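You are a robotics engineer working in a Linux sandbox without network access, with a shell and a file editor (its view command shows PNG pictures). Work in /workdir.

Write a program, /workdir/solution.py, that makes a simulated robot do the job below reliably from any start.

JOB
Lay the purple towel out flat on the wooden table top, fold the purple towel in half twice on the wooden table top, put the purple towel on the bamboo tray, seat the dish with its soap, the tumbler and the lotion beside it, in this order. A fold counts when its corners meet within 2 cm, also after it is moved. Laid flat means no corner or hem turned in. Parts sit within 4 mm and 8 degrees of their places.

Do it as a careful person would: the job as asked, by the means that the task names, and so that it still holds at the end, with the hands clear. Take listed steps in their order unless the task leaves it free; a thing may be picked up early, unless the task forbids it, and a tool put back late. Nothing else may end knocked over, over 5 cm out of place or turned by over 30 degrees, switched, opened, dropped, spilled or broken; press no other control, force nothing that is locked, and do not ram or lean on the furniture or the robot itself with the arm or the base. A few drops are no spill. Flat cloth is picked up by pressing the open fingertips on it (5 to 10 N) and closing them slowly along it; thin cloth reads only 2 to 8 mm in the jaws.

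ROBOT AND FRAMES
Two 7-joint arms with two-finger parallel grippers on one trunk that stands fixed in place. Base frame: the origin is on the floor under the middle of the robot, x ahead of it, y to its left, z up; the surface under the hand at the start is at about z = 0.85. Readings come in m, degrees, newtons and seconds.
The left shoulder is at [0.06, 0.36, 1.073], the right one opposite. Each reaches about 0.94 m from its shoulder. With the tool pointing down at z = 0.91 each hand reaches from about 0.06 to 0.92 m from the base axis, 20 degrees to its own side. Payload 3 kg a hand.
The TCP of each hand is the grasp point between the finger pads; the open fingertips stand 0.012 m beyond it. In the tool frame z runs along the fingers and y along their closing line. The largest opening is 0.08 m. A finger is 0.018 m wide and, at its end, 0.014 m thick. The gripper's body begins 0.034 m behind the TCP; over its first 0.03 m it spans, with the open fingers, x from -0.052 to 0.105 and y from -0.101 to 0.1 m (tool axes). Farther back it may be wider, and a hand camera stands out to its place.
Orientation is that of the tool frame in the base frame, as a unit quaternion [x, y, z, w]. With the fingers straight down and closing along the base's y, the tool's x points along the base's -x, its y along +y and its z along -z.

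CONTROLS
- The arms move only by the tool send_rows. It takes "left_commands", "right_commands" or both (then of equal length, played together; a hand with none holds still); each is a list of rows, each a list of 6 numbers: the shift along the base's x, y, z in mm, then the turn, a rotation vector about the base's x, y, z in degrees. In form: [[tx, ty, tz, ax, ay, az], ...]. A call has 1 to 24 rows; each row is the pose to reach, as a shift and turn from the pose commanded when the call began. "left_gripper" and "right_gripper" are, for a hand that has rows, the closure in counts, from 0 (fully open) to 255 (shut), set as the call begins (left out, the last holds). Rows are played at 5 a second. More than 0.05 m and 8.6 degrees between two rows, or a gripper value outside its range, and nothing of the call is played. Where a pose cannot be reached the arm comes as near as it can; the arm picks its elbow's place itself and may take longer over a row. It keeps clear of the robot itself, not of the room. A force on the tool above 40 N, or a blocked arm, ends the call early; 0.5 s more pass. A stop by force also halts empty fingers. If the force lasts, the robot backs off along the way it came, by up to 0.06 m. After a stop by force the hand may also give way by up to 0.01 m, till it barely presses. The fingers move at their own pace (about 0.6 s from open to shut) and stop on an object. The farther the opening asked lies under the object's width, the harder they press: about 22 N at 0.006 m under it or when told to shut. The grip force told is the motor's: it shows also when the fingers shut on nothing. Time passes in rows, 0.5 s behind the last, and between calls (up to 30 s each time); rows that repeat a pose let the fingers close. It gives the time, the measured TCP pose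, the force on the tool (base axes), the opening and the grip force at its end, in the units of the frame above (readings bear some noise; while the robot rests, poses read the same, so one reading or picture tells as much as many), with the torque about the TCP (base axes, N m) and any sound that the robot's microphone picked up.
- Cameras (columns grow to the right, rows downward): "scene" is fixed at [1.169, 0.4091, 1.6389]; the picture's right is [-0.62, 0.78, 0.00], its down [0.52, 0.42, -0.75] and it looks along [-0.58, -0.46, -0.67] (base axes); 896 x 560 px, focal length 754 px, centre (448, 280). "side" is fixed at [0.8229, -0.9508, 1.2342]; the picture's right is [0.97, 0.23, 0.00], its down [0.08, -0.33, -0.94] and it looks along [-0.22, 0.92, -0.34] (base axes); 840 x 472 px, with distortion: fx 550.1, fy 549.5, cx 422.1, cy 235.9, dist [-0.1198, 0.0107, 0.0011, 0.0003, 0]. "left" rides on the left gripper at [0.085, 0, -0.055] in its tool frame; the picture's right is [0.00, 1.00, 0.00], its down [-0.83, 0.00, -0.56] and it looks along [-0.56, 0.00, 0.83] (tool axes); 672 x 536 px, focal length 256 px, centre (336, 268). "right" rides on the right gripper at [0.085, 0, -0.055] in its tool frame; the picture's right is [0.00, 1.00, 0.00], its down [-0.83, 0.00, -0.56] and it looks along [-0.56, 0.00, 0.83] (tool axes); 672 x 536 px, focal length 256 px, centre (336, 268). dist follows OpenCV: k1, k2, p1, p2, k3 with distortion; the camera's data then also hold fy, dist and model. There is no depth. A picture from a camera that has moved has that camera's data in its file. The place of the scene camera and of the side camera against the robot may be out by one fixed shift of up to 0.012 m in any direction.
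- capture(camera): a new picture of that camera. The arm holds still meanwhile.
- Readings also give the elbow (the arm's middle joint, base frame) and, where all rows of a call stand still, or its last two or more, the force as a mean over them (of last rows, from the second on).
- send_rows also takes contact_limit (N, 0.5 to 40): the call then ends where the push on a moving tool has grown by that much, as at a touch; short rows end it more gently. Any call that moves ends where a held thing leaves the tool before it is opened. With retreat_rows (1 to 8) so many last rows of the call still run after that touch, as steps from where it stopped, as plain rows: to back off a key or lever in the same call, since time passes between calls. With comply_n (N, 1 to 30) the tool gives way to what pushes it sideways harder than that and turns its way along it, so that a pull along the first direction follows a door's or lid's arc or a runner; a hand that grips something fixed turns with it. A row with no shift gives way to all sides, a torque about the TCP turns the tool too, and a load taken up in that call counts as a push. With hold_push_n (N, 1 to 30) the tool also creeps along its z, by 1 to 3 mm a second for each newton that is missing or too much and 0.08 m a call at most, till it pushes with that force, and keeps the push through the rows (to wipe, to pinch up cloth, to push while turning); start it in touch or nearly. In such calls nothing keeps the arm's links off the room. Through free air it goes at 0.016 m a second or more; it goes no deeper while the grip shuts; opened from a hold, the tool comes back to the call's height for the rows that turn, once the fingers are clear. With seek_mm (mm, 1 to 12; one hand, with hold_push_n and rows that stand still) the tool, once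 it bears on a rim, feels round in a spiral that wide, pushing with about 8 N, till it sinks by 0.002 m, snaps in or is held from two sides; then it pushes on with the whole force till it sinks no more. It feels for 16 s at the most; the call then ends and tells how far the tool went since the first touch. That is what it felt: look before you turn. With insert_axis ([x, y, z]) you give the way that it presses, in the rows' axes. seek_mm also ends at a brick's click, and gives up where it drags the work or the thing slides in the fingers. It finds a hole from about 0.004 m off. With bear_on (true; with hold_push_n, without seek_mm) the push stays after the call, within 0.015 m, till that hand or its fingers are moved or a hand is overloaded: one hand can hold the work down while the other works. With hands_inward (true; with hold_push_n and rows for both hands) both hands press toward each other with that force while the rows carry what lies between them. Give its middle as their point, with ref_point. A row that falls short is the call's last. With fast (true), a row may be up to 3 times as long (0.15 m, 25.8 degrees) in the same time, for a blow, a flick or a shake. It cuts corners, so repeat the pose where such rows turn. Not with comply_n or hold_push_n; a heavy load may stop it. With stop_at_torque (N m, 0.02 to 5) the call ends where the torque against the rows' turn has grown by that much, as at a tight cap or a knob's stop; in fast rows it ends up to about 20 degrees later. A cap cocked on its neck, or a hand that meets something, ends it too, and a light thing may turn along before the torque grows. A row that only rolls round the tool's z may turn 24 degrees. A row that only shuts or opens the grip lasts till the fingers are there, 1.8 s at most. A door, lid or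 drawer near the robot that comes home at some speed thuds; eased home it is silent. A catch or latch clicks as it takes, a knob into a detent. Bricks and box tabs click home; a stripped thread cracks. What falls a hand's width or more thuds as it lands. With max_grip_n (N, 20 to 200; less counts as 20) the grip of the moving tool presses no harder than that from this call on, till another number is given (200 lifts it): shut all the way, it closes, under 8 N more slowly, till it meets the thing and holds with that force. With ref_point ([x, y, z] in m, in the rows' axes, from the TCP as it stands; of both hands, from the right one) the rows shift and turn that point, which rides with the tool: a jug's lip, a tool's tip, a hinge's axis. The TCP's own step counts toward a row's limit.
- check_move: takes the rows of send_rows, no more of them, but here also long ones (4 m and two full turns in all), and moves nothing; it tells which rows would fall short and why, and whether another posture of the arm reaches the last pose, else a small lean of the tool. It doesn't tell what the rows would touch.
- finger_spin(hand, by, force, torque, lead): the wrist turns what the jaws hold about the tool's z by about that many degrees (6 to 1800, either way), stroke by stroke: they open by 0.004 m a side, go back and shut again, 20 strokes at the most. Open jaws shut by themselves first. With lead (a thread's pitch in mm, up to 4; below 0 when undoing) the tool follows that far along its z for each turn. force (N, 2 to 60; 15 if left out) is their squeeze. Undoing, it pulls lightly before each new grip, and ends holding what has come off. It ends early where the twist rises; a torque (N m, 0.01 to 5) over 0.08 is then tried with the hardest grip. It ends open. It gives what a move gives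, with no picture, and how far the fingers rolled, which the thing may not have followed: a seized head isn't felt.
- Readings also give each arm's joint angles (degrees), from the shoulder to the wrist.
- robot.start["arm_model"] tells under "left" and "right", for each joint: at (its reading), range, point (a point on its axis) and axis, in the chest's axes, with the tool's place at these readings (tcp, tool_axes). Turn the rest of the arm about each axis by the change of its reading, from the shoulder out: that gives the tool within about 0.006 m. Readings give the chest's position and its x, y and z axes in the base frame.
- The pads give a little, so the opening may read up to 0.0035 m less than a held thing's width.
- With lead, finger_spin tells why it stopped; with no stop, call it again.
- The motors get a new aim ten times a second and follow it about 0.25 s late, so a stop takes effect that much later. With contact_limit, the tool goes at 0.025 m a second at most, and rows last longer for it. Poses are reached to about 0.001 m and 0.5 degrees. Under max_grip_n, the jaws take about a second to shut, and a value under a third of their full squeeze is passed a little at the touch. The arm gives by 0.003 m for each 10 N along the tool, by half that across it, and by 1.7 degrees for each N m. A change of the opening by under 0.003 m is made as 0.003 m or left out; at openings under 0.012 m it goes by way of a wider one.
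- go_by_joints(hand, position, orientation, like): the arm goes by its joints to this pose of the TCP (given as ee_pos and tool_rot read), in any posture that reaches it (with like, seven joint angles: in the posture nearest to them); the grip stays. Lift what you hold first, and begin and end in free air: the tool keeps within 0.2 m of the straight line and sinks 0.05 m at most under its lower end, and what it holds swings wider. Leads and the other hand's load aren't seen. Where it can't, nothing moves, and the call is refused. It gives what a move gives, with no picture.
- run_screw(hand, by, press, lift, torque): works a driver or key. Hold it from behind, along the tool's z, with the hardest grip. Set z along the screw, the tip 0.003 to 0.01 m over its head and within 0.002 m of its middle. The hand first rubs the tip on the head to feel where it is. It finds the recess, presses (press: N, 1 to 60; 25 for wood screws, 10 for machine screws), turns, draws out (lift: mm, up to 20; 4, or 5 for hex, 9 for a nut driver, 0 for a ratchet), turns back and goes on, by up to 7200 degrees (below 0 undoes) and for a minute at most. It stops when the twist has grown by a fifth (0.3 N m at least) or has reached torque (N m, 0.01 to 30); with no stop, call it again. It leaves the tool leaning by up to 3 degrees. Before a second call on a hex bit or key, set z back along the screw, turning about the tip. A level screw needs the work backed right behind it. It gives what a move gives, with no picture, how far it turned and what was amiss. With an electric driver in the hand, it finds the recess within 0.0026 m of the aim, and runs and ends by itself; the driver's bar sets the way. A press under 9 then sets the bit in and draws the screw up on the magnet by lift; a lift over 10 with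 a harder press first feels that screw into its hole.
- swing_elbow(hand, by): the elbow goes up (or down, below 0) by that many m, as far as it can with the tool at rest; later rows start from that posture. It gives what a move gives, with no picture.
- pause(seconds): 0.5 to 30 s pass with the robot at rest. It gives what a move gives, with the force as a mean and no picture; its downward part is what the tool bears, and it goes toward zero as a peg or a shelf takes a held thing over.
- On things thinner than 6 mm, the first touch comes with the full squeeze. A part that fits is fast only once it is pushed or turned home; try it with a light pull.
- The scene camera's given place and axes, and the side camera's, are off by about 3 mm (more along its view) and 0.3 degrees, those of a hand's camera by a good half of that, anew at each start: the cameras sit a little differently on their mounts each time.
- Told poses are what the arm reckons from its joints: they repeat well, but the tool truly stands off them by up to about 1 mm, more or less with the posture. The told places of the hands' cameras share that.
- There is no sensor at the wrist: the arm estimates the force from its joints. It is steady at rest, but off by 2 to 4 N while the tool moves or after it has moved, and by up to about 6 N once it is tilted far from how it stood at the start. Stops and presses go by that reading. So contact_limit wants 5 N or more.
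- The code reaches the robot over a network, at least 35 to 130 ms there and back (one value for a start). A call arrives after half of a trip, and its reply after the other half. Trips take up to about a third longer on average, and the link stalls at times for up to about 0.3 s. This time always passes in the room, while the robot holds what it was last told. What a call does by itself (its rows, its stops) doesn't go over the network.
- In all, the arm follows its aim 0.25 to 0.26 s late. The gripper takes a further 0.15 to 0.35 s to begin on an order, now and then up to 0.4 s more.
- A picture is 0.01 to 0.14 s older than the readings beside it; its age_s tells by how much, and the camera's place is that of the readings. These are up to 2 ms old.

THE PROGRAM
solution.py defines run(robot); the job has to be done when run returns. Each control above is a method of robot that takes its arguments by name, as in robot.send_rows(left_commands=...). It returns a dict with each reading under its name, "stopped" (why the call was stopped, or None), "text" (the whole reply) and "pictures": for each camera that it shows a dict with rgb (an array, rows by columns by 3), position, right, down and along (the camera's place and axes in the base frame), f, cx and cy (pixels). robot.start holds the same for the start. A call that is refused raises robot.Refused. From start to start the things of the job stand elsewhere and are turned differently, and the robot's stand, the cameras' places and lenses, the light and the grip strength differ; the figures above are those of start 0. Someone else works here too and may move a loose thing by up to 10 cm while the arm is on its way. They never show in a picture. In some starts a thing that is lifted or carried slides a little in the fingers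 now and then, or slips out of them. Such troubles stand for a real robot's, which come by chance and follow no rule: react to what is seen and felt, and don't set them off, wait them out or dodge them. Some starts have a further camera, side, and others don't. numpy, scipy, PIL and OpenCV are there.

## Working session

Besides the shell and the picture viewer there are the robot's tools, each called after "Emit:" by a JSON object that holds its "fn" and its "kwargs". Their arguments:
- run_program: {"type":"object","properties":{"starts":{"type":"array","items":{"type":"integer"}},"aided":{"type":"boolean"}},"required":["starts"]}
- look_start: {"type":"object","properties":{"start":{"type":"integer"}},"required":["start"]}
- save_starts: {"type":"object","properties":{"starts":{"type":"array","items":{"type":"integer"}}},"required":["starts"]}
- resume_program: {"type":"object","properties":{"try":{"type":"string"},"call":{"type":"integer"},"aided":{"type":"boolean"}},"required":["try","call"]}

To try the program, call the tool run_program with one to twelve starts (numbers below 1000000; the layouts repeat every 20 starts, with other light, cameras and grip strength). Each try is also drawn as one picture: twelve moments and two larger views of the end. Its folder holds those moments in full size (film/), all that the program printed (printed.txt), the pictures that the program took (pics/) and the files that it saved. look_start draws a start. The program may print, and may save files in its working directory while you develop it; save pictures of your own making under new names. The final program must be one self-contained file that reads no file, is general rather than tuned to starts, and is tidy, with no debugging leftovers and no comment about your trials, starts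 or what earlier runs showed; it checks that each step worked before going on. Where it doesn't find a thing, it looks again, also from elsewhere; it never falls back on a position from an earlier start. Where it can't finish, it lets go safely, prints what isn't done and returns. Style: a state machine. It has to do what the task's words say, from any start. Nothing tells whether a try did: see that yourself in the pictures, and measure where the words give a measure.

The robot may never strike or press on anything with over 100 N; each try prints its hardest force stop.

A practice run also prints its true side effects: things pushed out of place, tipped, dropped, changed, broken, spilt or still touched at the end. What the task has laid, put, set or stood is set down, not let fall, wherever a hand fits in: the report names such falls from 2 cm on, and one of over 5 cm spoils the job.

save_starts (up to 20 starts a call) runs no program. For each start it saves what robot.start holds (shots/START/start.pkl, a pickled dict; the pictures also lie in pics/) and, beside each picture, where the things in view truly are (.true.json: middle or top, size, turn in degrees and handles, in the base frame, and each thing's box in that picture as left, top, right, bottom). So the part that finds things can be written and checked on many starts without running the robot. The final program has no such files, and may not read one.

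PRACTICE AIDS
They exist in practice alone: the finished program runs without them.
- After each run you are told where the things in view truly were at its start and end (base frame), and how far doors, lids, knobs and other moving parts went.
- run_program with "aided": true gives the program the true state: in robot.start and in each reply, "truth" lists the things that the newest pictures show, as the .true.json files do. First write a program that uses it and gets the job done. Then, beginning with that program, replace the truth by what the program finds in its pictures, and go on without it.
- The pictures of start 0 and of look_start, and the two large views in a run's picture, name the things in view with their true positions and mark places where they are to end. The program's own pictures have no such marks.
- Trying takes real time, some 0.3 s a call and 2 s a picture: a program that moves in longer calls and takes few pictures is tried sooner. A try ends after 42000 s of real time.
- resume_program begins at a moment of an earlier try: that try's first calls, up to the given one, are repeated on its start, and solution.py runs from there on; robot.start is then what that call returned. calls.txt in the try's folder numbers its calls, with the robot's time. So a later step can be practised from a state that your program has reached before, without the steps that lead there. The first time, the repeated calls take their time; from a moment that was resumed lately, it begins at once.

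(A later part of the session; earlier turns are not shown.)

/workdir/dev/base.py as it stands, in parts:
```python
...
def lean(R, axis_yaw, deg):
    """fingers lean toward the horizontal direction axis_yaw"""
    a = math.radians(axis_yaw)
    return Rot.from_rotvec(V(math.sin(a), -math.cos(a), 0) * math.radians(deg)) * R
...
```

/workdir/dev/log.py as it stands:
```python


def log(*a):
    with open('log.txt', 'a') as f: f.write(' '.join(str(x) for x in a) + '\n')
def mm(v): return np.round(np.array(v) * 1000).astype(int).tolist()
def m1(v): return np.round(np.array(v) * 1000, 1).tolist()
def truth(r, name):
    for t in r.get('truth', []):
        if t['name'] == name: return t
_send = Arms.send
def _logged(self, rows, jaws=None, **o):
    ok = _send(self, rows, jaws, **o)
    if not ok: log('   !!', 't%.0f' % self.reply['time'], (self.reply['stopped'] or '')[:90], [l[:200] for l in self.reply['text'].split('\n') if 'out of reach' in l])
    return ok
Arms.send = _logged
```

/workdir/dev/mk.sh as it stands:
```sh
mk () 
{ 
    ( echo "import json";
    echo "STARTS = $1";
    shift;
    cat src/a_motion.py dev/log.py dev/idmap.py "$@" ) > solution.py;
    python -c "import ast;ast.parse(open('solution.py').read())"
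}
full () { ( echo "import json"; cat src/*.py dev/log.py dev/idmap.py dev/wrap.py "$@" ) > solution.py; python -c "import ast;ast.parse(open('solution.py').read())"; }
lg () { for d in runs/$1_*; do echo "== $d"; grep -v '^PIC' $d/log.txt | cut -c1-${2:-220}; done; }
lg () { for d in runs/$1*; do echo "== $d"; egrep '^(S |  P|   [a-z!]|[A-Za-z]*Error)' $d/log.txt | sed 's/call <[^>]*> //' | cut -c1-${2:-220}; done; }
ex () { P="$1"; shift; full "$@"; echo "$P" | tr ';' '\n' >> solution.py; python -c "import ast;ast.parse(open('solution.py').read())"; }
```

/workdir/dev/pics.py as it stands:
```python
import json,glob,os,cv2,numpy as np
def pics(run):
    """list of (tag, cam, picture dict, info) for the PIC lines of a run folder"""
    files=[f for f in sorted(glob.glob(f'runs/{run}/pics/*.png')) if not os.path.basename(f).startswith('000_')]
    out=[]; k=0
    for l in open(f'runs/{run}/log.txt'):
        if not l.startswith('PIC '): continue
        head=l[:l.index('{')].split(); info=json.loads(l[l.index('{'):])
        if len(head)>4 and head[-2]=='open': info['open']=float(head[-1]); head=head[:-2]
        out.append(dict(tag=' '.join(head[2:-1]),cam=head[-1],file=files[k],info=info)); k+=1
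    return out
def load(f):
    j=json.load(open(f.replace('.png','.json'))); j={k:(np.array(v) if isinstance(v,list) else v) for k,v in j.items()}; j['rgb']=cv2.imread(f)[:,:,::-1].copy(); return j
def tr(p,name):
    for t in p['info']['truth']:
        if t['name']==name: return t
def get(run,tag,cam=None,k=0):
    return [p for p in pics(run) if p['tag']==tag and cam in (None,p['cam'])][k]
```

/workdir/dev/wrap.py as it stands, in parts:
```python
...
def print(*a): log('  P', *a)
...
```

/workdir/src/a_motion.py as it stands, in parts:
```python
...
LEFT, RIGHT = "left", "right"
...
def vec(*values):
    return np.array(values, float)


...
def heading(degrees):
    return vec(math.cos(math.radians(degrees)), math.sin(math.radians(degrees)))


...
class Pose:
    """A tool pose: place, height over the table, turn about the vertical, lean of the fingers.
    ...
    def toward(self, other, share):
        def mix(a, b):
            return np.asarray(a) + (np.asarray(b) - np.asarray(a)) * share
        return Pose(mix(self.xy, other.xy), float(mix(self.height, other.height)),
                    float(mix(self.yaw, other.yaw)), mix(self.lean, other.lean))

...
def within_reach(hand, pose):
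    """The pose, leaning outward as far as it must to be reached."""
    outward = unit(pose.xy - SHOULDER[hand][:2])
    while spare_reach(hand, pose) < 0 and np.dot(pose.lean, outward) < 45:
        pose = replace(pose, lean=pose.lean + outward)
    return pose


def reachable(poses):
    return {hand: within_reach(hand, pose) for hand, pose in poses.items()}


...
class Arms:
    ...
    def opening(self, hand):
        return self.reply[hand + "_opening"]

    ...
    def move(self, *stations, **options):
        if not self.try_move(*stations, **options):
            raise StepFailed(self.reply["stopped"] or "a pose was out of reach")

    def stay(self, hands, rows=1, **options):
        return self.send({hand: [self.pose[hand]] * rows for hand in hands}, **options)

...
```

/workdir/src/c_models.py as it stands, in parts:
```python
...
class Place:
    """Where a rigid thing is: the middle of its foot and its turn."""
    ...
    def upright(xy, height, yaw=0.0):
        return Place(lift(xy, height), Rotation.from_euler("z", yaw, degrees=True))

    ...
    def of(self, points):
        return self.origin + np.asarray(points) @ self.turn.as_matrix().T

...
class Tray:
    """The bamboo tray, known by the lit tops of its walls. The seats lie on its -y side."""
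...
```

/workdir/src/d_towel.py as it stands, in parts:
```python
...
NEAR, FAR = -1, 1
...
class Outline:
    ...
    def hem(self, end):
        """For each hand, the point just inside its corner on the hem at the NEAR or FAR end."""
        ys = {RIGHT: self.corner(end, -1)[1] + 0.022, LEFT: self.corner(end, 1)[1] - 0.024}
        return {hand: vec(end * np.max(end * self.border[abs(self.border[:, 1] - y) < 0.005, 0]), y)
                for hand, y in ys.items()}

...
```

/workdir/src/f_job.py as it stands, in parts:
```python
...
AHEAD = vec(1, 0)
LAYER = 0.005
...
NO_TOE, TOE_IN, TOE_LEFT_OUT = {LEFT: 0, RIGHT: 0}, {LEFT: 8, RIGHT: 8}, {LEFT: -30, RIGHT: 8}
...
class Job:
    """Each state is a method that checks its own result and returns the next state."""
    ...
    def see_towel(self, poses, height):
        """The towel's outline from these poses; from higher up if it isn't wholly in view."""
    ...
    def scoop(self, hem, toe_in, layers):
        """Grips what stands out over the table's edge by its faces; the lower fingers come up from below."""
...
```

View /tmp/s.png

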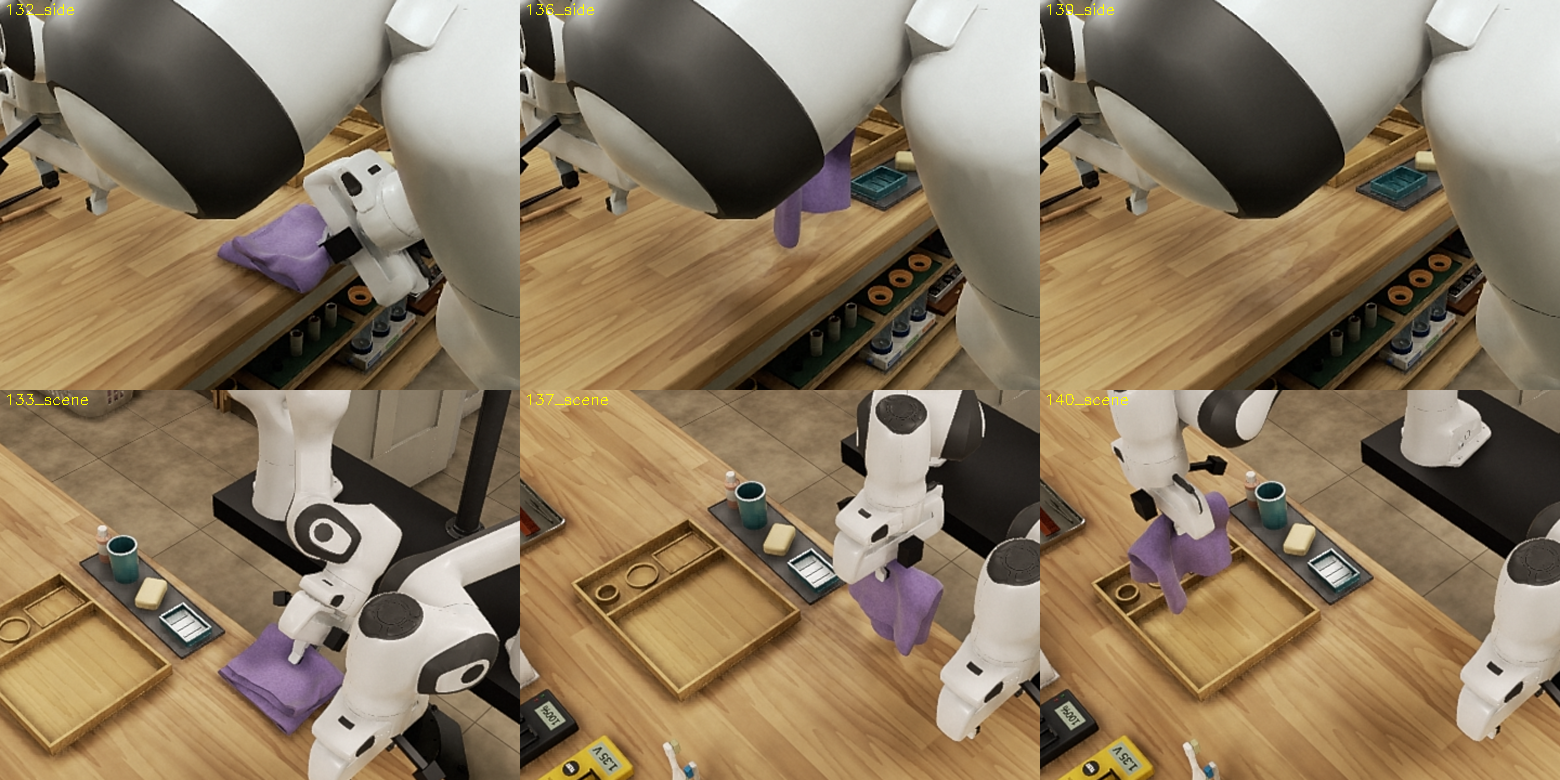

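```bash
cd /workdir && cat > dev/t3.py <<'E'

def snap(job, tag, cams=('scene',)):
    for cam in cams:
        try: r = job.robot.capture(camera=cam)
        except job.robot.Refused: continue
        log('PIC', 0, tag, cam, 'open', '0', json.dumps(dict(tcp=[0,0,0], q=[0,0,0,1], mount=[0]*6, truth=r.get('truth', []))))
        for t in r.get('truth', []): job.seen[t['name']] = t
    t = job.seen['purple towel']; c = np.array(t['own_corners']); o = job.tray.of([*Tray.BAY, 0]) if job.tray else 0
    log('S', tag, 't%.0f' % job.arms.reply['time'], 'c0', mm(c[0] - o), 'rel', [mm(c[k] - c[0]) for k in (1, 2, 3)], 'xy %.0f' % (1000 * max(np.linalg.norm((a - b)[:2]) for a in c for b in c)),
        'top %.0f' % (1000 * t['top_z'] - 850), 'ctr', mm(np.array(t['centre']) - o), m1(job.arms.opening(RIGHT)), np.round(job.arms.reply['right_joint angles']).astype(int).tolist())
def setup(robot):
    job = Job(robot); r = robot.capture(camera='scene')
    log('PIC', 0, 'setup', 'scene', 'open', '0', json.dumps(dict(tcp=[0,0,0], q=[0,0,0,1], mount=[0]*6, truth=r.get('truth', []))))
    t = truth(r, 'bamboo guest tray'); job.tray = Place.upright(t['centre'][:2], 0, 0); job.edge = t['centre'][0] - .29
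    return job
GRIP_OFF = 0.0
def run(robot):
    job = setup(robot); a = job.arms; edge = job.edge
    job.see_towel({RIGHT: Pose(vec(edge + .04, job.near_lane), .15, 45)}, 3 * LAYER)
    x, y = np.mean(list(job.towel.hem(NEAR).values()), axis=0); y += GRIP_OFF
    snap(job, 'start')
    job.scoop({RIGHT: vec(x, y)}, NO_TOE, 4); snap(job, 'scooped')
    a.move({RIGHT: Pose(vec(edge + 0.03, y), 0.08, 90, 30 * AHEAD)}, {RIGHT: Pose(vec(edge + 0.09, y), 0.18, 90)}, step=0.02)
    def bay(by, h, lean=0):
        return reachable({RIGHT: Pose(job.tray.of([*(Tray.BAY + [-WAY * GRIP_OFF, by]), 0])[:2], h, 90 - 90 * WAY, -WAY * lean * heading(90))})
    a.move(reachable({RIGHT: Pose(vec(edge + .22, y - .04), .185, 90 - 50 * WAY)}), bay(*PATH[0]), step=.03)
    snap(job, 'over')
    a.move(*[bay(*p) for p in PATH[1:-2]], step=.015); snap(job, 'mid')
    a.move(*[bay(*p) for p in PATH[-2:]], step=.015); snap(job, 'down', ('scene', 'right'))
    a.stay([RIGHT], jaws=.06)
    a.move(*[bay(*p) for p in OUT], step=.02)
    a.move(bay(0, .17), jaws=.08); snap(job, 'end', ('scene', 'right'))
E
source dev/mk.sh; ex "WAY=-1;PATH=[(.14,.185,10),(.13,.15,25),(.07,.135,40),(.02,.10,42),(-.02,.072,42),(-.035,.066,42)];OUT=[(-.06,.09,42),(-.07,.13,20)]" dev/t3.py
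```

```text
(no output)
```

Emit:
{"fn": "resume_program", "kwargs": {"try": "029_start13", "call": 82, "aided": true}}

```text
start 13: the program crashed; ended at 120 s after 1 calls; force stops 0; side effects: none; picture: runs/030_start13/film.png
truly, at the start (base frame, m): purple towel middle [0.53, 0.363, 0.862], its own corners [[0.511, 0.222, 0.853], [0.517, 0.217, 0.871], [0.599, 0.489, 0.877], [0.529, 0.513, 0.853]], 31% lying open; wooden table top top [0.785, -0.2, 0.85], turned -90.0 degrees; bamboo tray top [0.665, -0.217, 0.856], turned -90.0 degrees; ribbed soap dish middle [0.443, -0.162, 0.864], turned 2.0 degrees; guest soap middle [0.44, -0.243, 0.867], turned 98.0 degrees; teal tumbler middle [0.449, -0.348, 0.894], turned -88.0 degrees; guest lotion bottle middle [0.444, -0.42, 0.894], turned -165.0 degrees; worn brush head middle [0.898, 0.1, 1.043], turned -90.0 degrees; toothbrush button middle [0.885, 0.1, 0.95], slid to -0.0 (shut 0.0, open 0.003); foundation brush middle [0.81, 0.257, 0.857], turned 87.0 degrees; electric toothbrush middle [0.9, 0.1, 0.925], turned -90.0 degrees; new brush head middle [0.862, 0.05, 0.892], turned 90.0 degrees; powder brush middle [0.85, 0.257, 0.86], turned 94.0 degrees; guest goods tray middle [0.447, -0.274, 0.854], turned -88.0 degrees; pink tablet middle [0.73, 0.414, 0.857], turned 90.0 degrees; bamboo guest tray middle [0.665, -0.27, 0.863], turned -90.0 degrees
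truly, at the end (base frame, m): purple towel middle [0.422, 0.036, 0.862], its own corners [[0.503, -0.046, 0.864], [0.488, -0.049, 0.871], [0.489, -0.053, 0.854], [0.488, -0.054, 0.86]], 27% lying open; wooden table top top [0.785, -0.2, 0.85], turned -90.0 degrees; bamboo tray top [0.665, -0.217, 0.856], turned -90.0 degrees; ribbed soap dish middle [0.443, -0.162, 0.864], turned 2.0 degrees; guest soap middle [0.44, -0.243, 0.867], turned 98.0 degrees; teal tumbler middle [0.449, -0.348, 0.894], turned -88.0 degrees; guest lotion bottle middle [0.444, -0.42, 0.894], turned -165.0 degrees; orange tablet middle [0.709, 0.435, 0.857], turned 90.0 degrees; pink tablet middle [0.73, 0.414, 0.857], turned 90.0 degrees; tablet dish middle [0.73, 0.435, 0.857], turned 90.0 degrees; white tablet middle [0.73, 0.456, 0.857], turned 90.0 degrees; yellow tablet middle [0.751, 0.435, 0.857], turned 90.0 degrees; foundation brush middle [0.81, 0.257, 0.857], turned 87.0 degrees; guest goods tray middle [0.447, -0.274, 0.854], turned -88.0 degrees; powder brush middle [0.85, 0.257, 0.86], turned 94.0 degrees; water jug middle [0.717, 0.6, 0.915], turned 180.0 degrees
truly, parts that move: toothbrush button slides from 0 (shut) to 3 (open) mm: -0 at the start, -0 to -0 on the way, -0 at the end; nail lamp start button slides from 0 (shut) to 3 (open) mm: -0 at the start, -0 to -0 on the way, -0 at the end; tweezers leg turns from 6 (shut) to 0 (open) degrees: -0 at the start, -0 to -0 on the way, -0 at the end
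Traceback (most recent call last):
  File "solution.py", line 1686, in run
    job = setup(robot); a = job.arms; edge = job.edge
  File "solution.py", line 1682, in setup
    t = truth(r, 'bamboo guest tray'); job.tray = Place.upright(t['centre'][:2], 0, 0); job.edge = t['centre'][0] - .29
                                                                ~^^^^^^^^^^
TypeError: 'NoneType' object is not subscriptable
```

```bash
cd /workdir; grep -v '^PIC' runs/030*/log.txt | cut -c1-200
```

```text
(no output)
```

```bash
cd /workdir && python - <<'E'
s=open('dev/t3.py').read()
a=s.index('    job = Job(robot); r = robot.capture'); b=s.index('    return job')
s=s[:a]+"    job = Job(robot); job.tray = Place.upright(TRAY_AT, 0, 0); job.edge = TRAY_AT[0] - .29\n"+s[b:]
s=s.replace("cams=('scene',)","cams=('right',)").replace("('scene', 'right')","('scene', 'right')").replace("GRIP_OFF = 0.0","GRIP_OFF = 0.0; TRAY_AT = (.665, -.27)")
open('dev/t3.py','w').write(s)
E
source dev/mk.sh; ex "WAY=-1;PATH=[(.14,.185,10),(.13,.15,25),(.07,.135,40),(.02,.10,42),(-.02,.072,42),(-.035,.066,42)];OUT=[(-.06,.09,42),(-.07,.13,20)]" dev/t3.py
```

```text
(no output)
```

Emit:
{"fn": "resume_program", "kwargs": {"try": "029_start13", "call": 82, "aided": true}}

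```text
start 13: the program ran to its end; ended at 144 s after 20 calls; force stops 0; side effects: none; picture: runs/031_start13/film.png
truly, at the start (base frame, m): purple towel middle [0.53, 0.363, 0.862], its own corners [[0.511, 0.222, 0.853], [0.517, 0.217, 0.871], [0.599, 0.489, 0.877], [0.529, 0.513, 0.853]], 31% lying open; wooden table top top [0.785, -0.2, 0.85], turned -90.0 degrees; bamboo tray top [0.665, -0.217, 0.856], turned -90.0 degrees; ribbed soap dish middle [0.443, -0.162, 0.864], turned 2.0 degrees; guest soap middle [0.44, -0.243, 0.867], turned 98.0 degrees; teal tumbler middle [0.449, -0.348, 0.894], turned -88.0 degrees; guest lotion bottle middle [0.444, -0.42, 0.894], turned -165.0 degrees; worn brush head middle [0.898, 0.1, 1.043], turned -90.0 degrees; toothbrush button middle [0.885, 0.1, 0.95], slid to -0.0 (shut 0.0, open 0.003); foundation brush middle [0.81, 0.257, 0.857], turned 87.0 degrees; electric toothbrush middle [0.9, 0.1, 0.925], turned -90.0 degrees; new brush head middle [0.862, 0.05, 0.892], turned 90.0 degrees; powder brush middle [0.85, 0.257, 0.86], turned 94.0 degrees; guest goods tray middle [0.447, -0.274, 0.854], turned -88.0 degrees; pink tablet middle [0.73, 0.414, 0.857], turned 90.0 degrees; bamboo guest tray middle [0.665, -0.27, 0.863], turned -90.0 degrees
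truly, at the end (base frame, m): purple towel middle [0.668, -0.217, 0.871], its own corners [[0.753, -0.152, 0.871], [0.751, -0.162, 0.878], [0.759, -0.16, 0.861], [0.752, -0.148, 0.863]], 26% lying open; wooden table top top [0.785, -0.2, 0.85], turned -90.0 degrees; bamboo tray top [0.665, -0.217, 0.856], turned -90.0 degrees; ribbed soap dish middle [0.443, -0.162, 0.864], turned 2.0 degrees; guest soap middle [0.44, -0.243, 0.867], turned 98.0 degrees; teal tumbler middle [0.449, -0.348, 0.894], turned -88.0 degrees; guest lotion bottle middle [0.444, -0.42, 0.894], turned -165.0 degrees; bamboo guest tray middle [0.665, -0.27, 0.863], turned -90.0 degrees; orange tablet middle [0.709, 0.435, 0.857], turned 90.0 degrees; pink tablet middle [0.73, 0.414, 0.857], turned 90.0 degrees; guest goods tray middle [0.447, -0.274, 0.854], turned -88.0 degrees; tablet dish middle [0.73, 0.435, 0.857], turned 90.0 degrees; foundation brush middle [0.81, 0.257, 0.857], turned 87.0 degrees; new brush head middle [0.862, 0.05, 0.892], turned 90.0 degrees; powder brush middle [0.85, 0.257, 0.86], turned 94.0 degrees; water jug middle [0.717, 0.6, 0.915], turned 180.0 degrees
truly, parts that move: toothbrush button slides from 0 (shut) to 3 (open) mm: -0 at the start, -0 to -0 on the way, -0 at the end; battery tester button slides from 0 (shut) to 3 (open) mm: -0 at the start, -0 to -0 on the way, -0 at the end; nail lamp start button slides from 0 (shut) to 3 (open) mm: -0 at the start, -0 to -0 on the way, -0 at the end
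```

```bash
cd /workdir; grep -v '^PIC' runs/031*/log.txt | cut -c1-200
```

```text
S start t121 c0 [-162, 171, 14] rel [[-15, -3, 7], [-14, -7, -10], [-15, -8, -4]] xy 17 top 32 ctr [-243, 252, 12] 79.5 [55, 2, -7, 127, 0, 51, 3]
   scoop [79.5, 10.7] hem [[230, 228], [27, 31]] c0 [128, -46, 14] rel [[-15, -3, 7], [-14, -7, -10], [-15, -8, -4]] d01 17 d32 6 max 19 xy 17 top 32 open 0.27 sides [161, 189, 142, 189] J [[7, -8, -2
S scooped t128 c0 [-174, 173, 15] rel [[-16, -2, 6], [-9, -9, -10], [-10, -10, -4]] xy 16 top 43 ctr [-250, 252, 14] 10.7 [67, 12, -9, 141, -89, 36, 49]
S over t134 c0 [84, 147, 63] rel [[0, 21, 20], [-21, -44, -15], [-24, -30, -16]] xy 68 top 213 ctr [1, 143, 130] 9.9 [27, 21, -4, 97, 12, 59, -164]
S mid t137 c0 [88, 89, 21] rel [[-5, -10, 5], [3, -8, -12], [-1, 6, -6]] xy 16 top 123 ctr [3, 50, 59] 9.9 [6, 22, 0, 111, 53, 56, -209]
S down t139 c0 [88, 66, 21] rel [[-2, -12, 6], [6, -8, -11], [-1, 4, -8]] xy 16 top 88 ctr [4, 5, 34] 9.9 [-23, 27, 26, 113, 42, 50, -209]
S end t144 c0 [88, 65, 21] rel [[-2, -10, 7], [6, -8, -10], [-1, 4, -8]] xy 14 top 56 ctr [3, 0, 21] 79.5 [-3, 16, 18, 106, -6, 59, -163]
```

```bash
cd /workdir && python - <<'E'
import cv2,numpy as np,glob
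fs=sorted(glob.glob('runs/031*/pics/*.png'))[-6:]
print(fs)
ims=[cv2.resize(cv2.imread(f),(520,390),interpolation=cv2.INTER_AREA) if 'right' in f else cv2.resize(cv2.imread(f)[100:460,100:580],(520,390)) for f in fs]
cv2.imwrite('/tmp/s.png',np.vstack([np.hstack(ims[:3]),np.hstack(ims[3:])]))
E
source dev/mk.sh; ex "WAY=1;PATH=[(-.14,.185,10),(-.13,.15,25),(-.07,.135,40),(-.02,.10,42),(.02,.072,42),(.035,.066,42)];OUT=[(.06,.09,42),(.07,.13,20)]" dev/t3.py
```

```text
['runs/031_start13/pics/113_right.png', 'runs/031_start13/pics/116_right.png', 'runs/031_start13/pics/118_scene.png', 'runs/031_start13/pics/119_right.png', 'runs/031_start13/pics/123_scene.png', 'runs/031_start13/pics/124_right.png']
```

View /tmp/s.png

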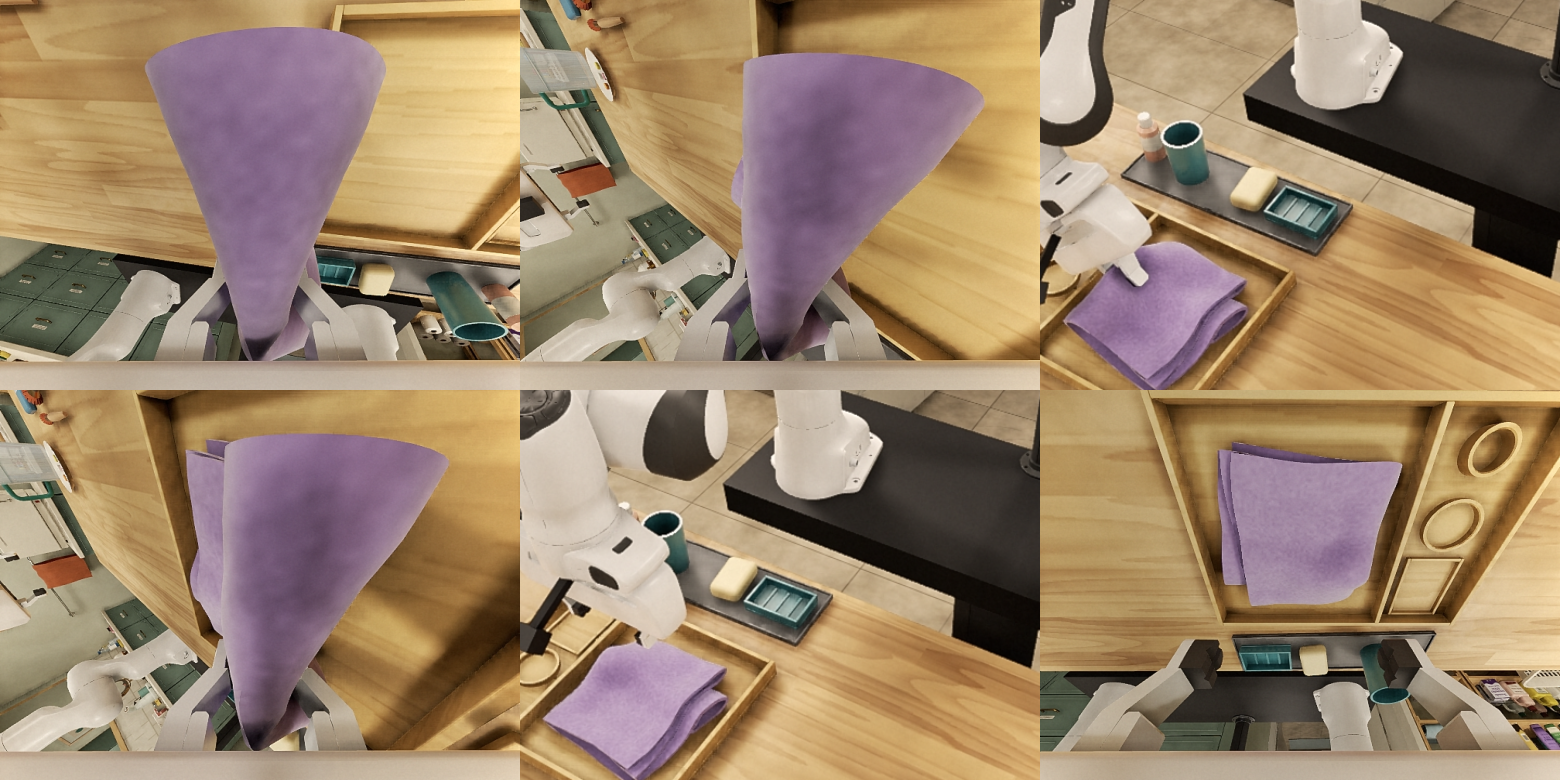

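Emit:
{"fn": "resume_program", "kwargs": {"try": "029_start13", "call": 82, "aided": true}}

```text
start 13: the program ran to its end; ended at 144 s after 20 calls; force stops 0; side effects: none; picture: runs/032_start13/film.png
truly, at the start (base frame, m): purple towel middle [0.53, 0.363, 0.862], its own corners [[0.511, 0.222, 0.853], [0.517, 0.217, 0.871], [0.599, 0.489, 0.877], [0.529, 0.513, 0.853]], 31% lying open; wooden table top top [0.785, -0.2, 0.85], turned -90.0 degrees; bamboo tray top [0.665, -0.217, 0.856], turned -90.0 degrees; ribbed soap dish middle [0.443, -0.162, 0.864], turned 2.0 degrees; guest soap middle [0.44, -0.243, 0.867], turned 98.0 degrees; teal tumbler middle [0.449, -0.348, 0.894], turned -88.0 degrees; guest lotion bottle middle [0.444, -0.42, 0.894], turned -165.0 degrees; worn brush head middle [0.898, 0.1, 1.043], turned -90.0 degrees; toothbrush button middle [0.885, 0.1, 0.95], slid to -0.0 (shut 0.0, open 0.003); foundation brush middle [0.81, 0.257, 0.857], turned 87.0 degrees; electric toothbrush middle [0.9, 0.1, 0.925], turned -90.0 degrees; new brush head middle [0.862, 0.05, 0.892], turned 90.0 degrees; powder brush middle [0.85, 0.257, 0.86], turned 94.0 degrees; guest goods tray middle [0.447, -0.274, 0.854], turned -88.0 degrees; pink tablet middle [0.73, 0.414, 0.857], turned 90.0 degrees; bamboo guest tray middle [0.665, -0.27, 0.863], turned -90.0 degrees
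truly, at the end (base frame, m): purple towel middle [0.667, -0.215, 0.87], its own corners [[0.578, -0.281, 0.871], [0.579, -0.274, 0.878], [0.575, -0.276, 0.86], [0.581, -0.286, 0.863]], 27% lying open; wooden table top top [0.785, -0.2, 0.85], turned -90.0 degrees; bamboo tray top [0.665, -0.217, 0.856], turned -90.0 degrees; ribbed soap dish middle [0.443, -0.162, 0.864], turned 2.0 degrees; guest soap middle [0.44, -0.243, 0.867], turned 98.0 degrees; teal tumbler middle [0.449, -0.348, 0.894], turned -88.0 degrees; guest lotion bottle middle [0.444, -0.42, 0.894], turned -165.0 degrees; bamboo guest tray middle [0.665, -0.27, 0.863], turned -90.0 degrees; orange tablet middle [0.709, 0.435, 0.857], turned 90.0 degrees; pink tablet middle [0.73, 0.414, 0.857], turned 90.0 degrees; guest goods tray middle [0.447, -0.274, 0.854], turned -88.0 degrees; tablet dish middle [0.73, 0.435, 0.857], turned 90.0 degrees; foundation brush middle [0.81, 0.257, 0.857], turned 87.0 degrees; new brush head middle [0.862, 0.05, 0.892], turned 90.0 degrees; powder brush middle [0.85, 0.257, 0.86], turned 94.0 degrees; water jug middle [0.717, 0.6, 0.915], turned 180.0 degrees
truly, parts that move: toothbrush button slides from 0 (shut) to 3 (open) mm: -0 at the start, -0 to -0 on the way, -0 at the end; nail lamp start button slides from 0 (shut) to 3 (open) mm: -0 at the start, -0 to -0 on the way, -0 at the end; tweezers leg turns from 6 (shut) to 0 (open) degrees: -0 at the start, -0 to -0 on the way, -0 at the end; battery tester button slides from 0 (shut) to 3 (open) mm: -0 at the start, -0 to -0 on the way, -0 at the end
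```

```bash
cd /workdir; grep -v '^PIC' runs/032*/log.txt | cut -c1-200
```

```text
S start t121 c0 [-162, 171, 14] rel [[-15, -3, 7], [-14, -7, -10], [-15, -8, -4]] xy 17 top 32 ctr [-243, 252, 12] 79.5 [55, 2, -7, 127, 0, 51, 3]
   scoop [79.5, 11.0] hem [[230, 228], [27, 31]] c0 [128, -46, 14] rel [[-15, -3, 7], [-14, -7, -10], [-15, -8, -4]] d01 17 d32 6 max 19 xy 17 top 32 open 0.27 sides [161, 189, 142, 189] J [[7, -8, -2
S scooped t128 c0 [-174, 171, 15] rel [[-15, -1, 6], [-12, -8, -11], [-12, -9, -5]] xy 15 top 42 ctr [-251, 252, 14] 11.0 [67, 12, -9, 140, -89, 36, 49]
S over t135 c0 [-81, -151, 62] rel [[1, -20, 15], [14, 47, -11], [12, 25, -10]] xy 68 top 211 ctr [1, -141, 130] 9.9 [36, 14, -35, 109, -2, 59, 2]
S mid t138 c0 [-89, -86, 20] rel [[4, 5, 6], [-1, 9, -10], [4, -3, -7]] xy 13 top 124 ctr [0, -42, 54] 9.9 [51, 34, -35, 100, -22, 69, 30]
S down t140 c0 [-87, -65, 21] rel [[2, 6, 6], [-3, 6, -11], [3, -4, -8]] xy 12 top 90 ctr [0, -4, 35] 9.9 [52, 40, -31, 94, -20, 70, 33]
S end t144 c0 [-87, -64, 21] rel [[1, 7, 7], [-3, 5, -11], [3, -5, -8]] xy 12 top 40 ctr [2, 2, 20] 79.5 [36, 17, -25, 106, 8, 59, 8]
```

```bash
cd /workdir
cat dev/kin.py | head -60; cat > /tmp/r.py <<'E'
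exec(open('src/a_motion.py').read())
L={0:(.535,-.3),1:(.435,-.15),2:(.385,-.3),3:(.435,-.2),4:(.485,-.15),5:(.485,-.1),6:(.385,-.15),7:(.435,-.25),12:(.535,-.1),13:(.385,-.2),14:(.485,-.25),17:(.535,-.25),18:(.385,-.1)}
for k,(e,ty) in L.items():
    o=[]
    for way in (1,-1):
        for by,h,l in ((-.13,.15,25),(-.07,.135,40),(-.02,.1,42),(.035,.066,42),(.035,.055,25)):
            p=Pose(vec(e+.28,ty-.0165+way*by),h,90-90*way,vec(0,-way*l)); q=within_reach(RIGHT,p)
            o.append('%d,%d'%(q.lean[0],abs(q.lean[1])))
        o.append('|')
    print(k,e,ty,*o)
E
python /tmp/r.py
```

```text
import numpy as np
from scipy.spatial.transform import Rotation as Rot
class Kin:
    def __init__(s, start, h):
        m = start['arm_model'][h]
        s.q0 = np.radians(m['at']); s.lim = np.radians(m['range']); s.pt = np.array(m['point']) + start['chest position']
        s.ax = np.array(m['axis']); s.ax /= np.linalg.norm(s.ax, axis=1)[:, None]
        s.tcp = np.array(m['tcp']) + start['chest position']; s.R0 = Rot.from_quat(start[h + '_tool_rot']).as_matrix()
    def fk(s, q):
        R = np.eye(3); t = np.zeros(3); P = []; A = []
        for i in range(7):
            P.append(R @ s.pt[i] + t); A.append(R @ s.ax[i])
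            Q = Rot.from_rotvec(s.ax[i] * (q[i] - s.q0[i])).as_matrix()
            t = R @ (s.pt[i] - Q @ s.pt[i]) + t; R = R @ Q
        return R @ s.tcp + t, R @ s.R0, np.array(P), np.array(A)
    def ik(s, p, R, q=None):
        q = s.q0.copy() if q is None else q.copy()
        for _ in range(150):
            x, M, P, A = s.fk(q)
            e = np.r_[p - x, 0.3 * (R * Rot.from_matrix(M).inv()).as_rotvec()]
            if np.linalg.norm(e) < 2e-4: break
            J = np.r_[np.cross(A, x - P).T, 0.3 * A.T]
            d = J.T @ np.linalg.solve(J @ J.T + 1e-3 * np.eye(6), e)
            q = np.clip(q + d * min(1, 0.2 / np.abs(d).max()), s.lim[:, 0], s.lim[:, 1])
        return np.degrees(q), np.linalg.norm(e)
0 0.535 -0.3 0,25 0,40 0,42 0,42 0,25 | 0,25 0,40 0,42 0,42 0,25 |
1 0.435 -0.15 0,25 0,40 0,42 0,42 0,25 | 0,25 0,40 0,42 0,42 0,25 |
2 0.385 -0.3 0,25 0,40 0,42 0,42 0,25 | 0,25 0,40 0,42 0,42 0,25 |
3 0.435 -0.2 0,25 0,40 0,42 0,42 0,25 | 0,25 0,40 0,42 0,42 0,25 |
4 0.485 -0.15 0,25 0,40 0,42 2,41 0,25 | 0,25 0,40 0,42 0,42 0,25 |
5 0.485 -0.1 0,25 0,40 1,41 9,38 1,24 | 0,25 0,40 0,42 0,42 0,25 |
6 0.385 -0.15 0,25 0,40 0,42 0,42 0,25 | 0,25 0,40 0,42 0,42 0,25 |
7 0.435 -0.25 0,25 0,40 0,42 0,42 0,25 | 0,25 0,40 0,42 0,42 0,25 |
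12 0.535 -0.1 0,24 8,37 14,37 20,34 13,20 | 7,28 0,40 0,42 0,42 0,25 |
13 0.385 -0.2 0,25 0,40 0,42 0,42 0,25 | 0,25 0,40 0,42 0,42 0,25 |
14 0.485 -0.25 0,25 0,40 0,42 0,42 0,25 | 0,25 0,40 0,42 0,42 0,25 |
17 0.535 -0.25 0,25 0,40 0,42 3,41 0,25 | 0,25 0,40 0,42 0,42 0,25 |
18 0.385 -0.1 0,25 0,40 0,42 0,42 0,25 | 0,25 0,40 0,42 0,42 0,25 |
```

```bash
cd /workdir && cat > /tmp/r.py <<'E'
exec(open('src/a_motion.py').read())
import sys,pickle; sys.path.insert(0,'dev'); from kin import Kin
K=Kin(pickle.load(open('shots/0/start.pkl','rb')),'right')
for e,ty in ((.385,-.2),(.385,-.3),(.485,-.1),(.535,-.1),(.535,-.15),(.535,-.2),(.535,-.25)):
  for way in (1,-1):
    q=np.radians([40,10,-5,120,0,55,-55.]); last=Pose(vec(e+.08,ty+.235),.18,90); o=[]
    for p in [Pose(vec(e+.21,ty+.195),.185,90-50*way)]+[Pose(vec(e+.28,ty-.0165+way*by),h,90-90*way,vec(0,-way*l)) for by,h,l in ((-.14,.185,10),(-.13,.15,25),(-.07,.135,40),(-.02,.1,42),(.035,.066,42))]:
        p=within_reach(RIGHT,p)
        for s in np.linspace(0,1,9)[1:]:
            m=last.toward(p,s); qd,err=K.ik(m.point,m.rotation,q); q=np.radians(qd)
        last=p; o.append('%d/%.0f/%.0f'%(p.lean[0],qd[6],err*1000))
    print(e,ty,way,*o,np.round(qd))
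E
python /tmp/r.py
```

```text
0.385 -0.2 1 0/-8/0 0/4/0 0/17/0 0/30/0 0/34/0 0/37/0 [ 46.  38. -23.  93. -25.  72.  37.]
0.385 -0.2 -1 0/-107/0 0/-162/0 0/-178/0 0/-199/0 0/-207/0 0/-209/0 [ -21.   27.   24.  113.   42.   51. -209.]
0.385 -0.3 1 0/-16/0 0/-6/0 0/9/0 0/25/0 0/31/0 0/34/0 [ 41.  32. -26. 104. -30.  63.  34.]
0.385 -0.3 -1 0/-116/0 0/-173/0 0/-189/0 0/-208/0 0/-209/0 0/-209/0 [ -40.   31.   34.  110.   31.   55. -209.]
0.485 -0.1 1 2/-7/0 0/6/0 0/14/0 0/21/0 1/25/0 9/31/0 [ 46.  63. -30.  53. -12.  79.  31.]
0.485 -0.1 -1 2/-103/0 3/-152/0 0/-161/0 0/-178/0 0/-185/0 0/-191/0 [ -14.   46.   29.   87.   28.   50. -191.]
0.535 -0.1 1 11/-10/0 0/5/0 0/11/0 8/21/0 14/27/0 20/34/0 [ 45.  66. -34.  51. -11.  66.  34.]
0.535 -0.1 -1 11/-105/0 14/-155/0 7/-162/0 0/-173/0 0/-180/0 0/-186/0 [ -11.   56.   30.   69.   21.   56. -186.]
0.535 -0.15 1 6/-13/0 0/1/0 0/7/0 3/16/0 8/23/0 14/29/0 [ 42.  65. -34.  51. -10.  71.  29.]
0.535 -0.15 -1 6/-109/0 10/-158/0 2/-165/0 0/-178/0 0/-185/0 0/-190/0 [ -14.   54.   27.   70.   24.   59. -190.]
0.535 -0.2 1 0/-16/0 0/-3/0 0/4/0 0/12/0 3/18/0 8/24/0 [ 39.  65. -35.  52.  -9.  75.  24.]
0.535 -0.2 -1 0/-112/0 5/-161/0 0/-168/0 0/-183/0 0/-189/0 0/-194/0 [ -15.   53.   23.   70.   27.   63. -194.]
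0.535 -0.25 1 0/-20/0 0/-7/0 0/0/0 0/10/0 0/14/0 3/19/0 [ 37.  65. -36.  53.  -8.  77.  19.]
0.535 -0.25 -1 0/-116/0 1/-165/0 0/-173/0 0/-187/0 0/-193/0 0/-197/0 [ -17.   53.   20.   68.   29.   67. -197.]
```

```bash
cd /workdir && grep -v '^PIC' runs/029_start0/log.txt | cut -c1-260; cat dev/t2.py; python - <<'E'
import sys; sys.path.insert(0,'dev')
from pics import *
P=pics('029_start0')
for i,p in enumerate(P[:22]):
    t=tr(p,'guest goods tray'); l=tr(p,'guest lotion bottle')
    print(i,p['tag'],p['cam'],np.round(p['info']['tcp'],3),t and (t['centre'],t['yaw']), l and l['centre'])
E
sed -n 20,50p runs/029_start0/calls.txt | tr '\n' ';'
```

```text
start 0
S survey ok t0-7 c0 [176, 144, 3] rel [[8, -1, 18], [-38, 278, 24], [-112, 270, 0]] d01 20 d32 78 max 297 xy 296 top 34 open 0.31 sides [98, 286, 105, 285] J [11, -21, -4, 126, -1, 75, 7] [-11, 29, 9, 85, -5, 66, -91]
S find_item ok t7-10 dish [-207.0, 111.0, 14.0] y1 | soap [-204.0, 7.0, 17.0] y-54 | tumbler [-202.0, -75.0, 44.0] y-89 | lotion [-224.0, -136.0, 44.0] y-99 J [11, -21, -4, 126, -1, 75, 7] [-5, 9, -2, 108, 0, 64, -7]
   grasp lotion h 0.057 p 20 0>0
S take_item ok t10-17 dish [-207.0, 111.0, 14.0] y1 | soap [-204.0, 7.0, 17.0] y-54 | tumbler [-202.0, -75.0, 44.0] y-89 | lotion [-224.0, -136.0, 44.0] y-99 J [11, -21, -4, 126, -1, 75, 7] [-12, 10, -1, 139, 25, 12, -37]
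S find_item ok t24-29 dish [-207.0, 111.0, 14.0] y1 | soap [-204.0, 7.0, 17.0] y-54 | tumbler [-202.0, -75.0, 44.0] y-88 | lotion [-243.0, -237.0, 15.0] y-92 J [11, -21, -4, 126, -1, 75, 7] [-12, 29, -4, 72, 2, 79, -16]
   grasp toppled lotion h 0.018 p 0 -4>-50
   !! t43 stopped in row 4 (right hand): the force on the tool changed by as much as was asked; the  []
S stand_up ok t29-46 dish [-207.0, 111.0, 14.0] y1 | soap [-204.0, 7.0, 17.0] y-54 | tumbler [-202.0, -75.0, 44.0] y-88 | lotion [-243.0, -237.0, 15.0] y-92 J [11, -21, -4, 126, -1, 75, 7] [24, 21, -2, 105, 0, 54, 72]
S find_item ok t46-53 dish [-136.0, 361.0, 14.0] y-11 | soap [-134.0, 292.0, 17.0] y-103 | tumbler [-109.0, 150.0, 51.0] y-94 | lotion [-173.0, 255.0, 21.0] y-139 J [11, -21, -4, 126, -1, 75, 7] [-7, 29, -9, 72, 4, 79, -16]
   !! t61 stopped in row 1 (right hand): the force on the tool changed by as much as was asked; the  []
S stand_up FAIL t53-61 dish [-136.0, 361.0, 14.0] y-11 | soap [-134.0, 292.0, 17.0] y-103 | tumbler [-109.0, 150.0, 51.0] y-94 | lotion [-173.0, 255.0, 21.0] y-139 J [11, -21, -4, 126, -1, 75, 7] [1, 32, 19, 101, 8, 56, -117]
  P stand_up: the hand met something over the toppled lotion
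S find_item ok t64-72 dish [-136.0, 361.0, 14.0] y-11 | soap [-134.0, 292.0, 17.0] y-103 | tumbler [-107.0, 150.0, 51.0] y-94 | lotion [-173.0, 255.0, 21.0] y-139 J [11, -21, -4, 126, -1, 75, 7] [-10, 29, -6, 72, 3, 79, -16]
   !! t80 stopped in row 1 (right hand): the force on the tool changed by as much as was asked; the  []
S stand_up FAIL t72-80 dish [-136.0, 361.0, 14.0] y-11 | soap [-134.0, 292.0, 17.0] y-103 | tumbler [-107.0, 150.0, 51.0] y-94 | lotion [-173.0, 255.0, 21.0] y-139 J [11, -21, -4, 126, -1, 75, 7] [-3, 33, 24, 100, 5, 56, -115]
  P stand_up: the hand met something over the toppled lotion
S find_item ok t83-91 dish [-136.0, 361.0, 14.0] y-11 | soap [-134.0, 292.0, 17.0] y-103 | tumbler [-106.0, 148.0, 51.0] y-87 | lotion [-173.0, 255.0, 21.0] y-139 J [10, -21, -4, 126, -1, 75, 7] [-13, 29, -2, 73, 1, 79, -14]
   !! t99 stopped in row 1 (right hand): the force on the tool changed by as much as was asked; the  []
S stand_up FAIL t91-99 dish [-136.0, 361.0, 14.0] y-11 | soap [-134.0, 292.0, 17.0] y-103 | tumbler [-106.0, 148.0, 51.0] y-87 | lotion [-173.0, 255.0, 21.0] y-139 J [10, -21, -4, 126, -1, 75, 7] [-6, 34, 27, 100, 3, 56, -115]
  P stand_up: the hand met something over the toppled lotion
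S find_item ok t102-110 dish [-136.0, 361.0, 14.0] y-11 | soap [-134.0, 292.0, 17.0] y-103 | tumbler [-78.0, 138.0, 42.0] y-55 | lotion [-173.0, 255.0, 21.0] y-139 J [10, -21, -3, 126, -1, 75, 7] [-15, 28, 1, 73, 0, 79, -14]
   !! t119 stopped in row 2 (right hand): the force on the tool changed by as much as was asked; the  []
S stand_up FAIL t110-119 dish [-136.0, 361.0, 14.0] y-11 | soap [-134.0, 292.0, 17.0] y-103 | tumbler [-78.0, 138.0, 42.0] y-55 | lotion [-173.0, 255.0, 21.0] y-139 J [10, -21, -3, 126, -1, 75, 7] [-9, 36, 31, 100, 1, 56, -113]
  P stand_up: the hand met something over the toppled lotion
  P Not done: seat the lotion

def topple(job, item, way, yaw):
    a = job.arms
    job.todo = STEPS[STEPS.index('seat the ' + item.name):]
    job.find_item(); job.take_item(); p = a.pose[RIGHT]
    q = Pose(p.xy + vec(*way), p.height + .05, yaw)
    a.move({RIGHT: p.moved(up=.09)}, {RIGHT: q.moved(up=.04)}, {RIGHT: replace(q, lean=-50 * heading(yaw), height=p.height)})
    a.stay([RIGHT], 3, jaws=.08); a.move({RIGHT: replace(q, height=.16)})
    job.run(job.find_item)
def run(robot):
    job = Job(robot); s = start_id(robot); log('start', s)
    try:
        T = {0: (LOTION, (0, -.1), 0), 2: (LOTION, (.17, .12), 90), 5: (TUMBLER, (0, -.16), 60), 8: (LOTION, (0, -.08), 150), 17: (TUMBLER, (.03, .34), 0)}
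        if s in T:
            job.survey(); topple(job, *T[s])
        else:
            Job.find_item = lambda self: None
            job.run(job.survey)
    except Exception: log(traceback.format_exc())
0 survey right [ 0.5  -0.27  1.17] ([0.611, -0.371, 0.854], -89.0) [0.591, -0.506, 0.894]
1 survey left [0.5  0.31 1.17] ([0.611, -0.371, 0.854], -89.0) [0.591, -0.506, 0.894]
2 survey right [ 0.598 -0.369  1.071] ([0.611, -0.371, 0.854], -89.0) [0.591, -0.506, 0.894]
3 survey right [ 0.755 -0.4    1.019] ([0.611, -0.371, 0.854], -89.0) [0.591, -0.506, 0.894]
4 find_item right [ 0.652 -0.43   1.07 ] ([0.611, -0.371, 0.854], -89.0) [0.591, -0.506, 0.894]
5 take_item right [ 0.591 -0.507  0.966] ([0.611, -0.371, 0.854], -89.0) [0.591, -0.506, 0.894]
6 find_item right [ 0.654 -0.431  1.069] ([0.611, -0.371, 0.854], -89.0) [0.572, -0.607, 0.865]
7 find_item right [ 0.643 -0.232  1.13 ] ([0.611, -0.371, 0.854], -89.0) [0.572, -0.607, 0.865]
8 find_item right [ 0.744 -0.532  1.11 ] ([0.611, -0.371, 0.854], -89.0) [0.572, -0.607, 0.865]
9 stand_up right [ 0.582 -0.607  0.917] ([0.611, -0.371, 0.854], -89.0) [0.572, -0.607, 0.865]
10 find_item right [ 0.653 -0.431  1.07 ] ([0.662, -0.126, 0.854], -101.0) [0.646, -0.114, 0.871]
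11 find_item right [ 0.644 -0.232  1.13 ] ([0.662, -0.126, 0.854], -101.0) [0.646, -0.114, 0.871]
12 find_item right [ 0.743 -0.531  1.11 ] None [0.646, -0.114, 0.871]
13 stand_up right [ 0.653 -0.123  0.919] ([0.662, -0.126, 0.854], -101.0) [0.646, -0.114, 0.871]
14 find_item right [ 0.653 -0.43   1.07 ] ([0.662, -0.126, 0.854], -101.0) [0.646, -0.114, 0.871]
15 find_item right [ 0.644 -0.231  1.129] ([0.662, -0.126, 0.854], -101.0) [0.646, -0.114, 0.871]
16 find_item right [ 0.743 -0.53   1.11 ] None [0.646, -0.114, 0.871]
17 stand_up right [ 0.652 -0.122  0.918] ([0.662, -0.126, 0.854], -101.0) [0.646, -0.114, 0.871]
18 find_item right [ 0.653 -0.43   1.07 ] ([0.662, -0.126, 0.854], -101.0) [0.646, -0.114, 0.871]
19 find_item right [ 0.643 -0.23   1.131] ([0.662, -0.126, 0.854], -101.0) [0.646, -0.114, 0.871]
20 find_item right [ 0.744 -0.53   1.11 ] None [0.646, -0.114, 0.871]
21 stand_up right [ 0.652 -0.122  0.918] ([0.662, -0.126, 0.854], -101.0) [0.646, -0.114, 0.871]
20 27.1 s send_rows;21 27.1 s capture;22 29.4 s send_rows;23 29.4 s capture;24 32.4 s send_rows;25 32.4 s capture;26 33.9 s send_rows;27 35.7 s send_rows;28 37.6 s send_rows;29 42.0 s send_rows;30 43.3 s send_rows;31 44.8 s send_rows;32 46.3 s send_rows;33 48.7 s send_rows;34 48.8 s capture;35 50.5 s send_rows;36 50.5 s capture;37 52.8 s send_rows;38 52.9 s capture;39 58.4 s send_rows;40 58.5 s capture;41 59.8 s send_rows;42 60.9 s send_rows;43 62.3 s send_rows;44 63.7 s send_rows;45 67.6 s send_rows;46 67.7 s capture;47 69.4 s send_rows;48 69.5 s capture;49 71.7 s send_rows;50 71.8 s capture;
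```

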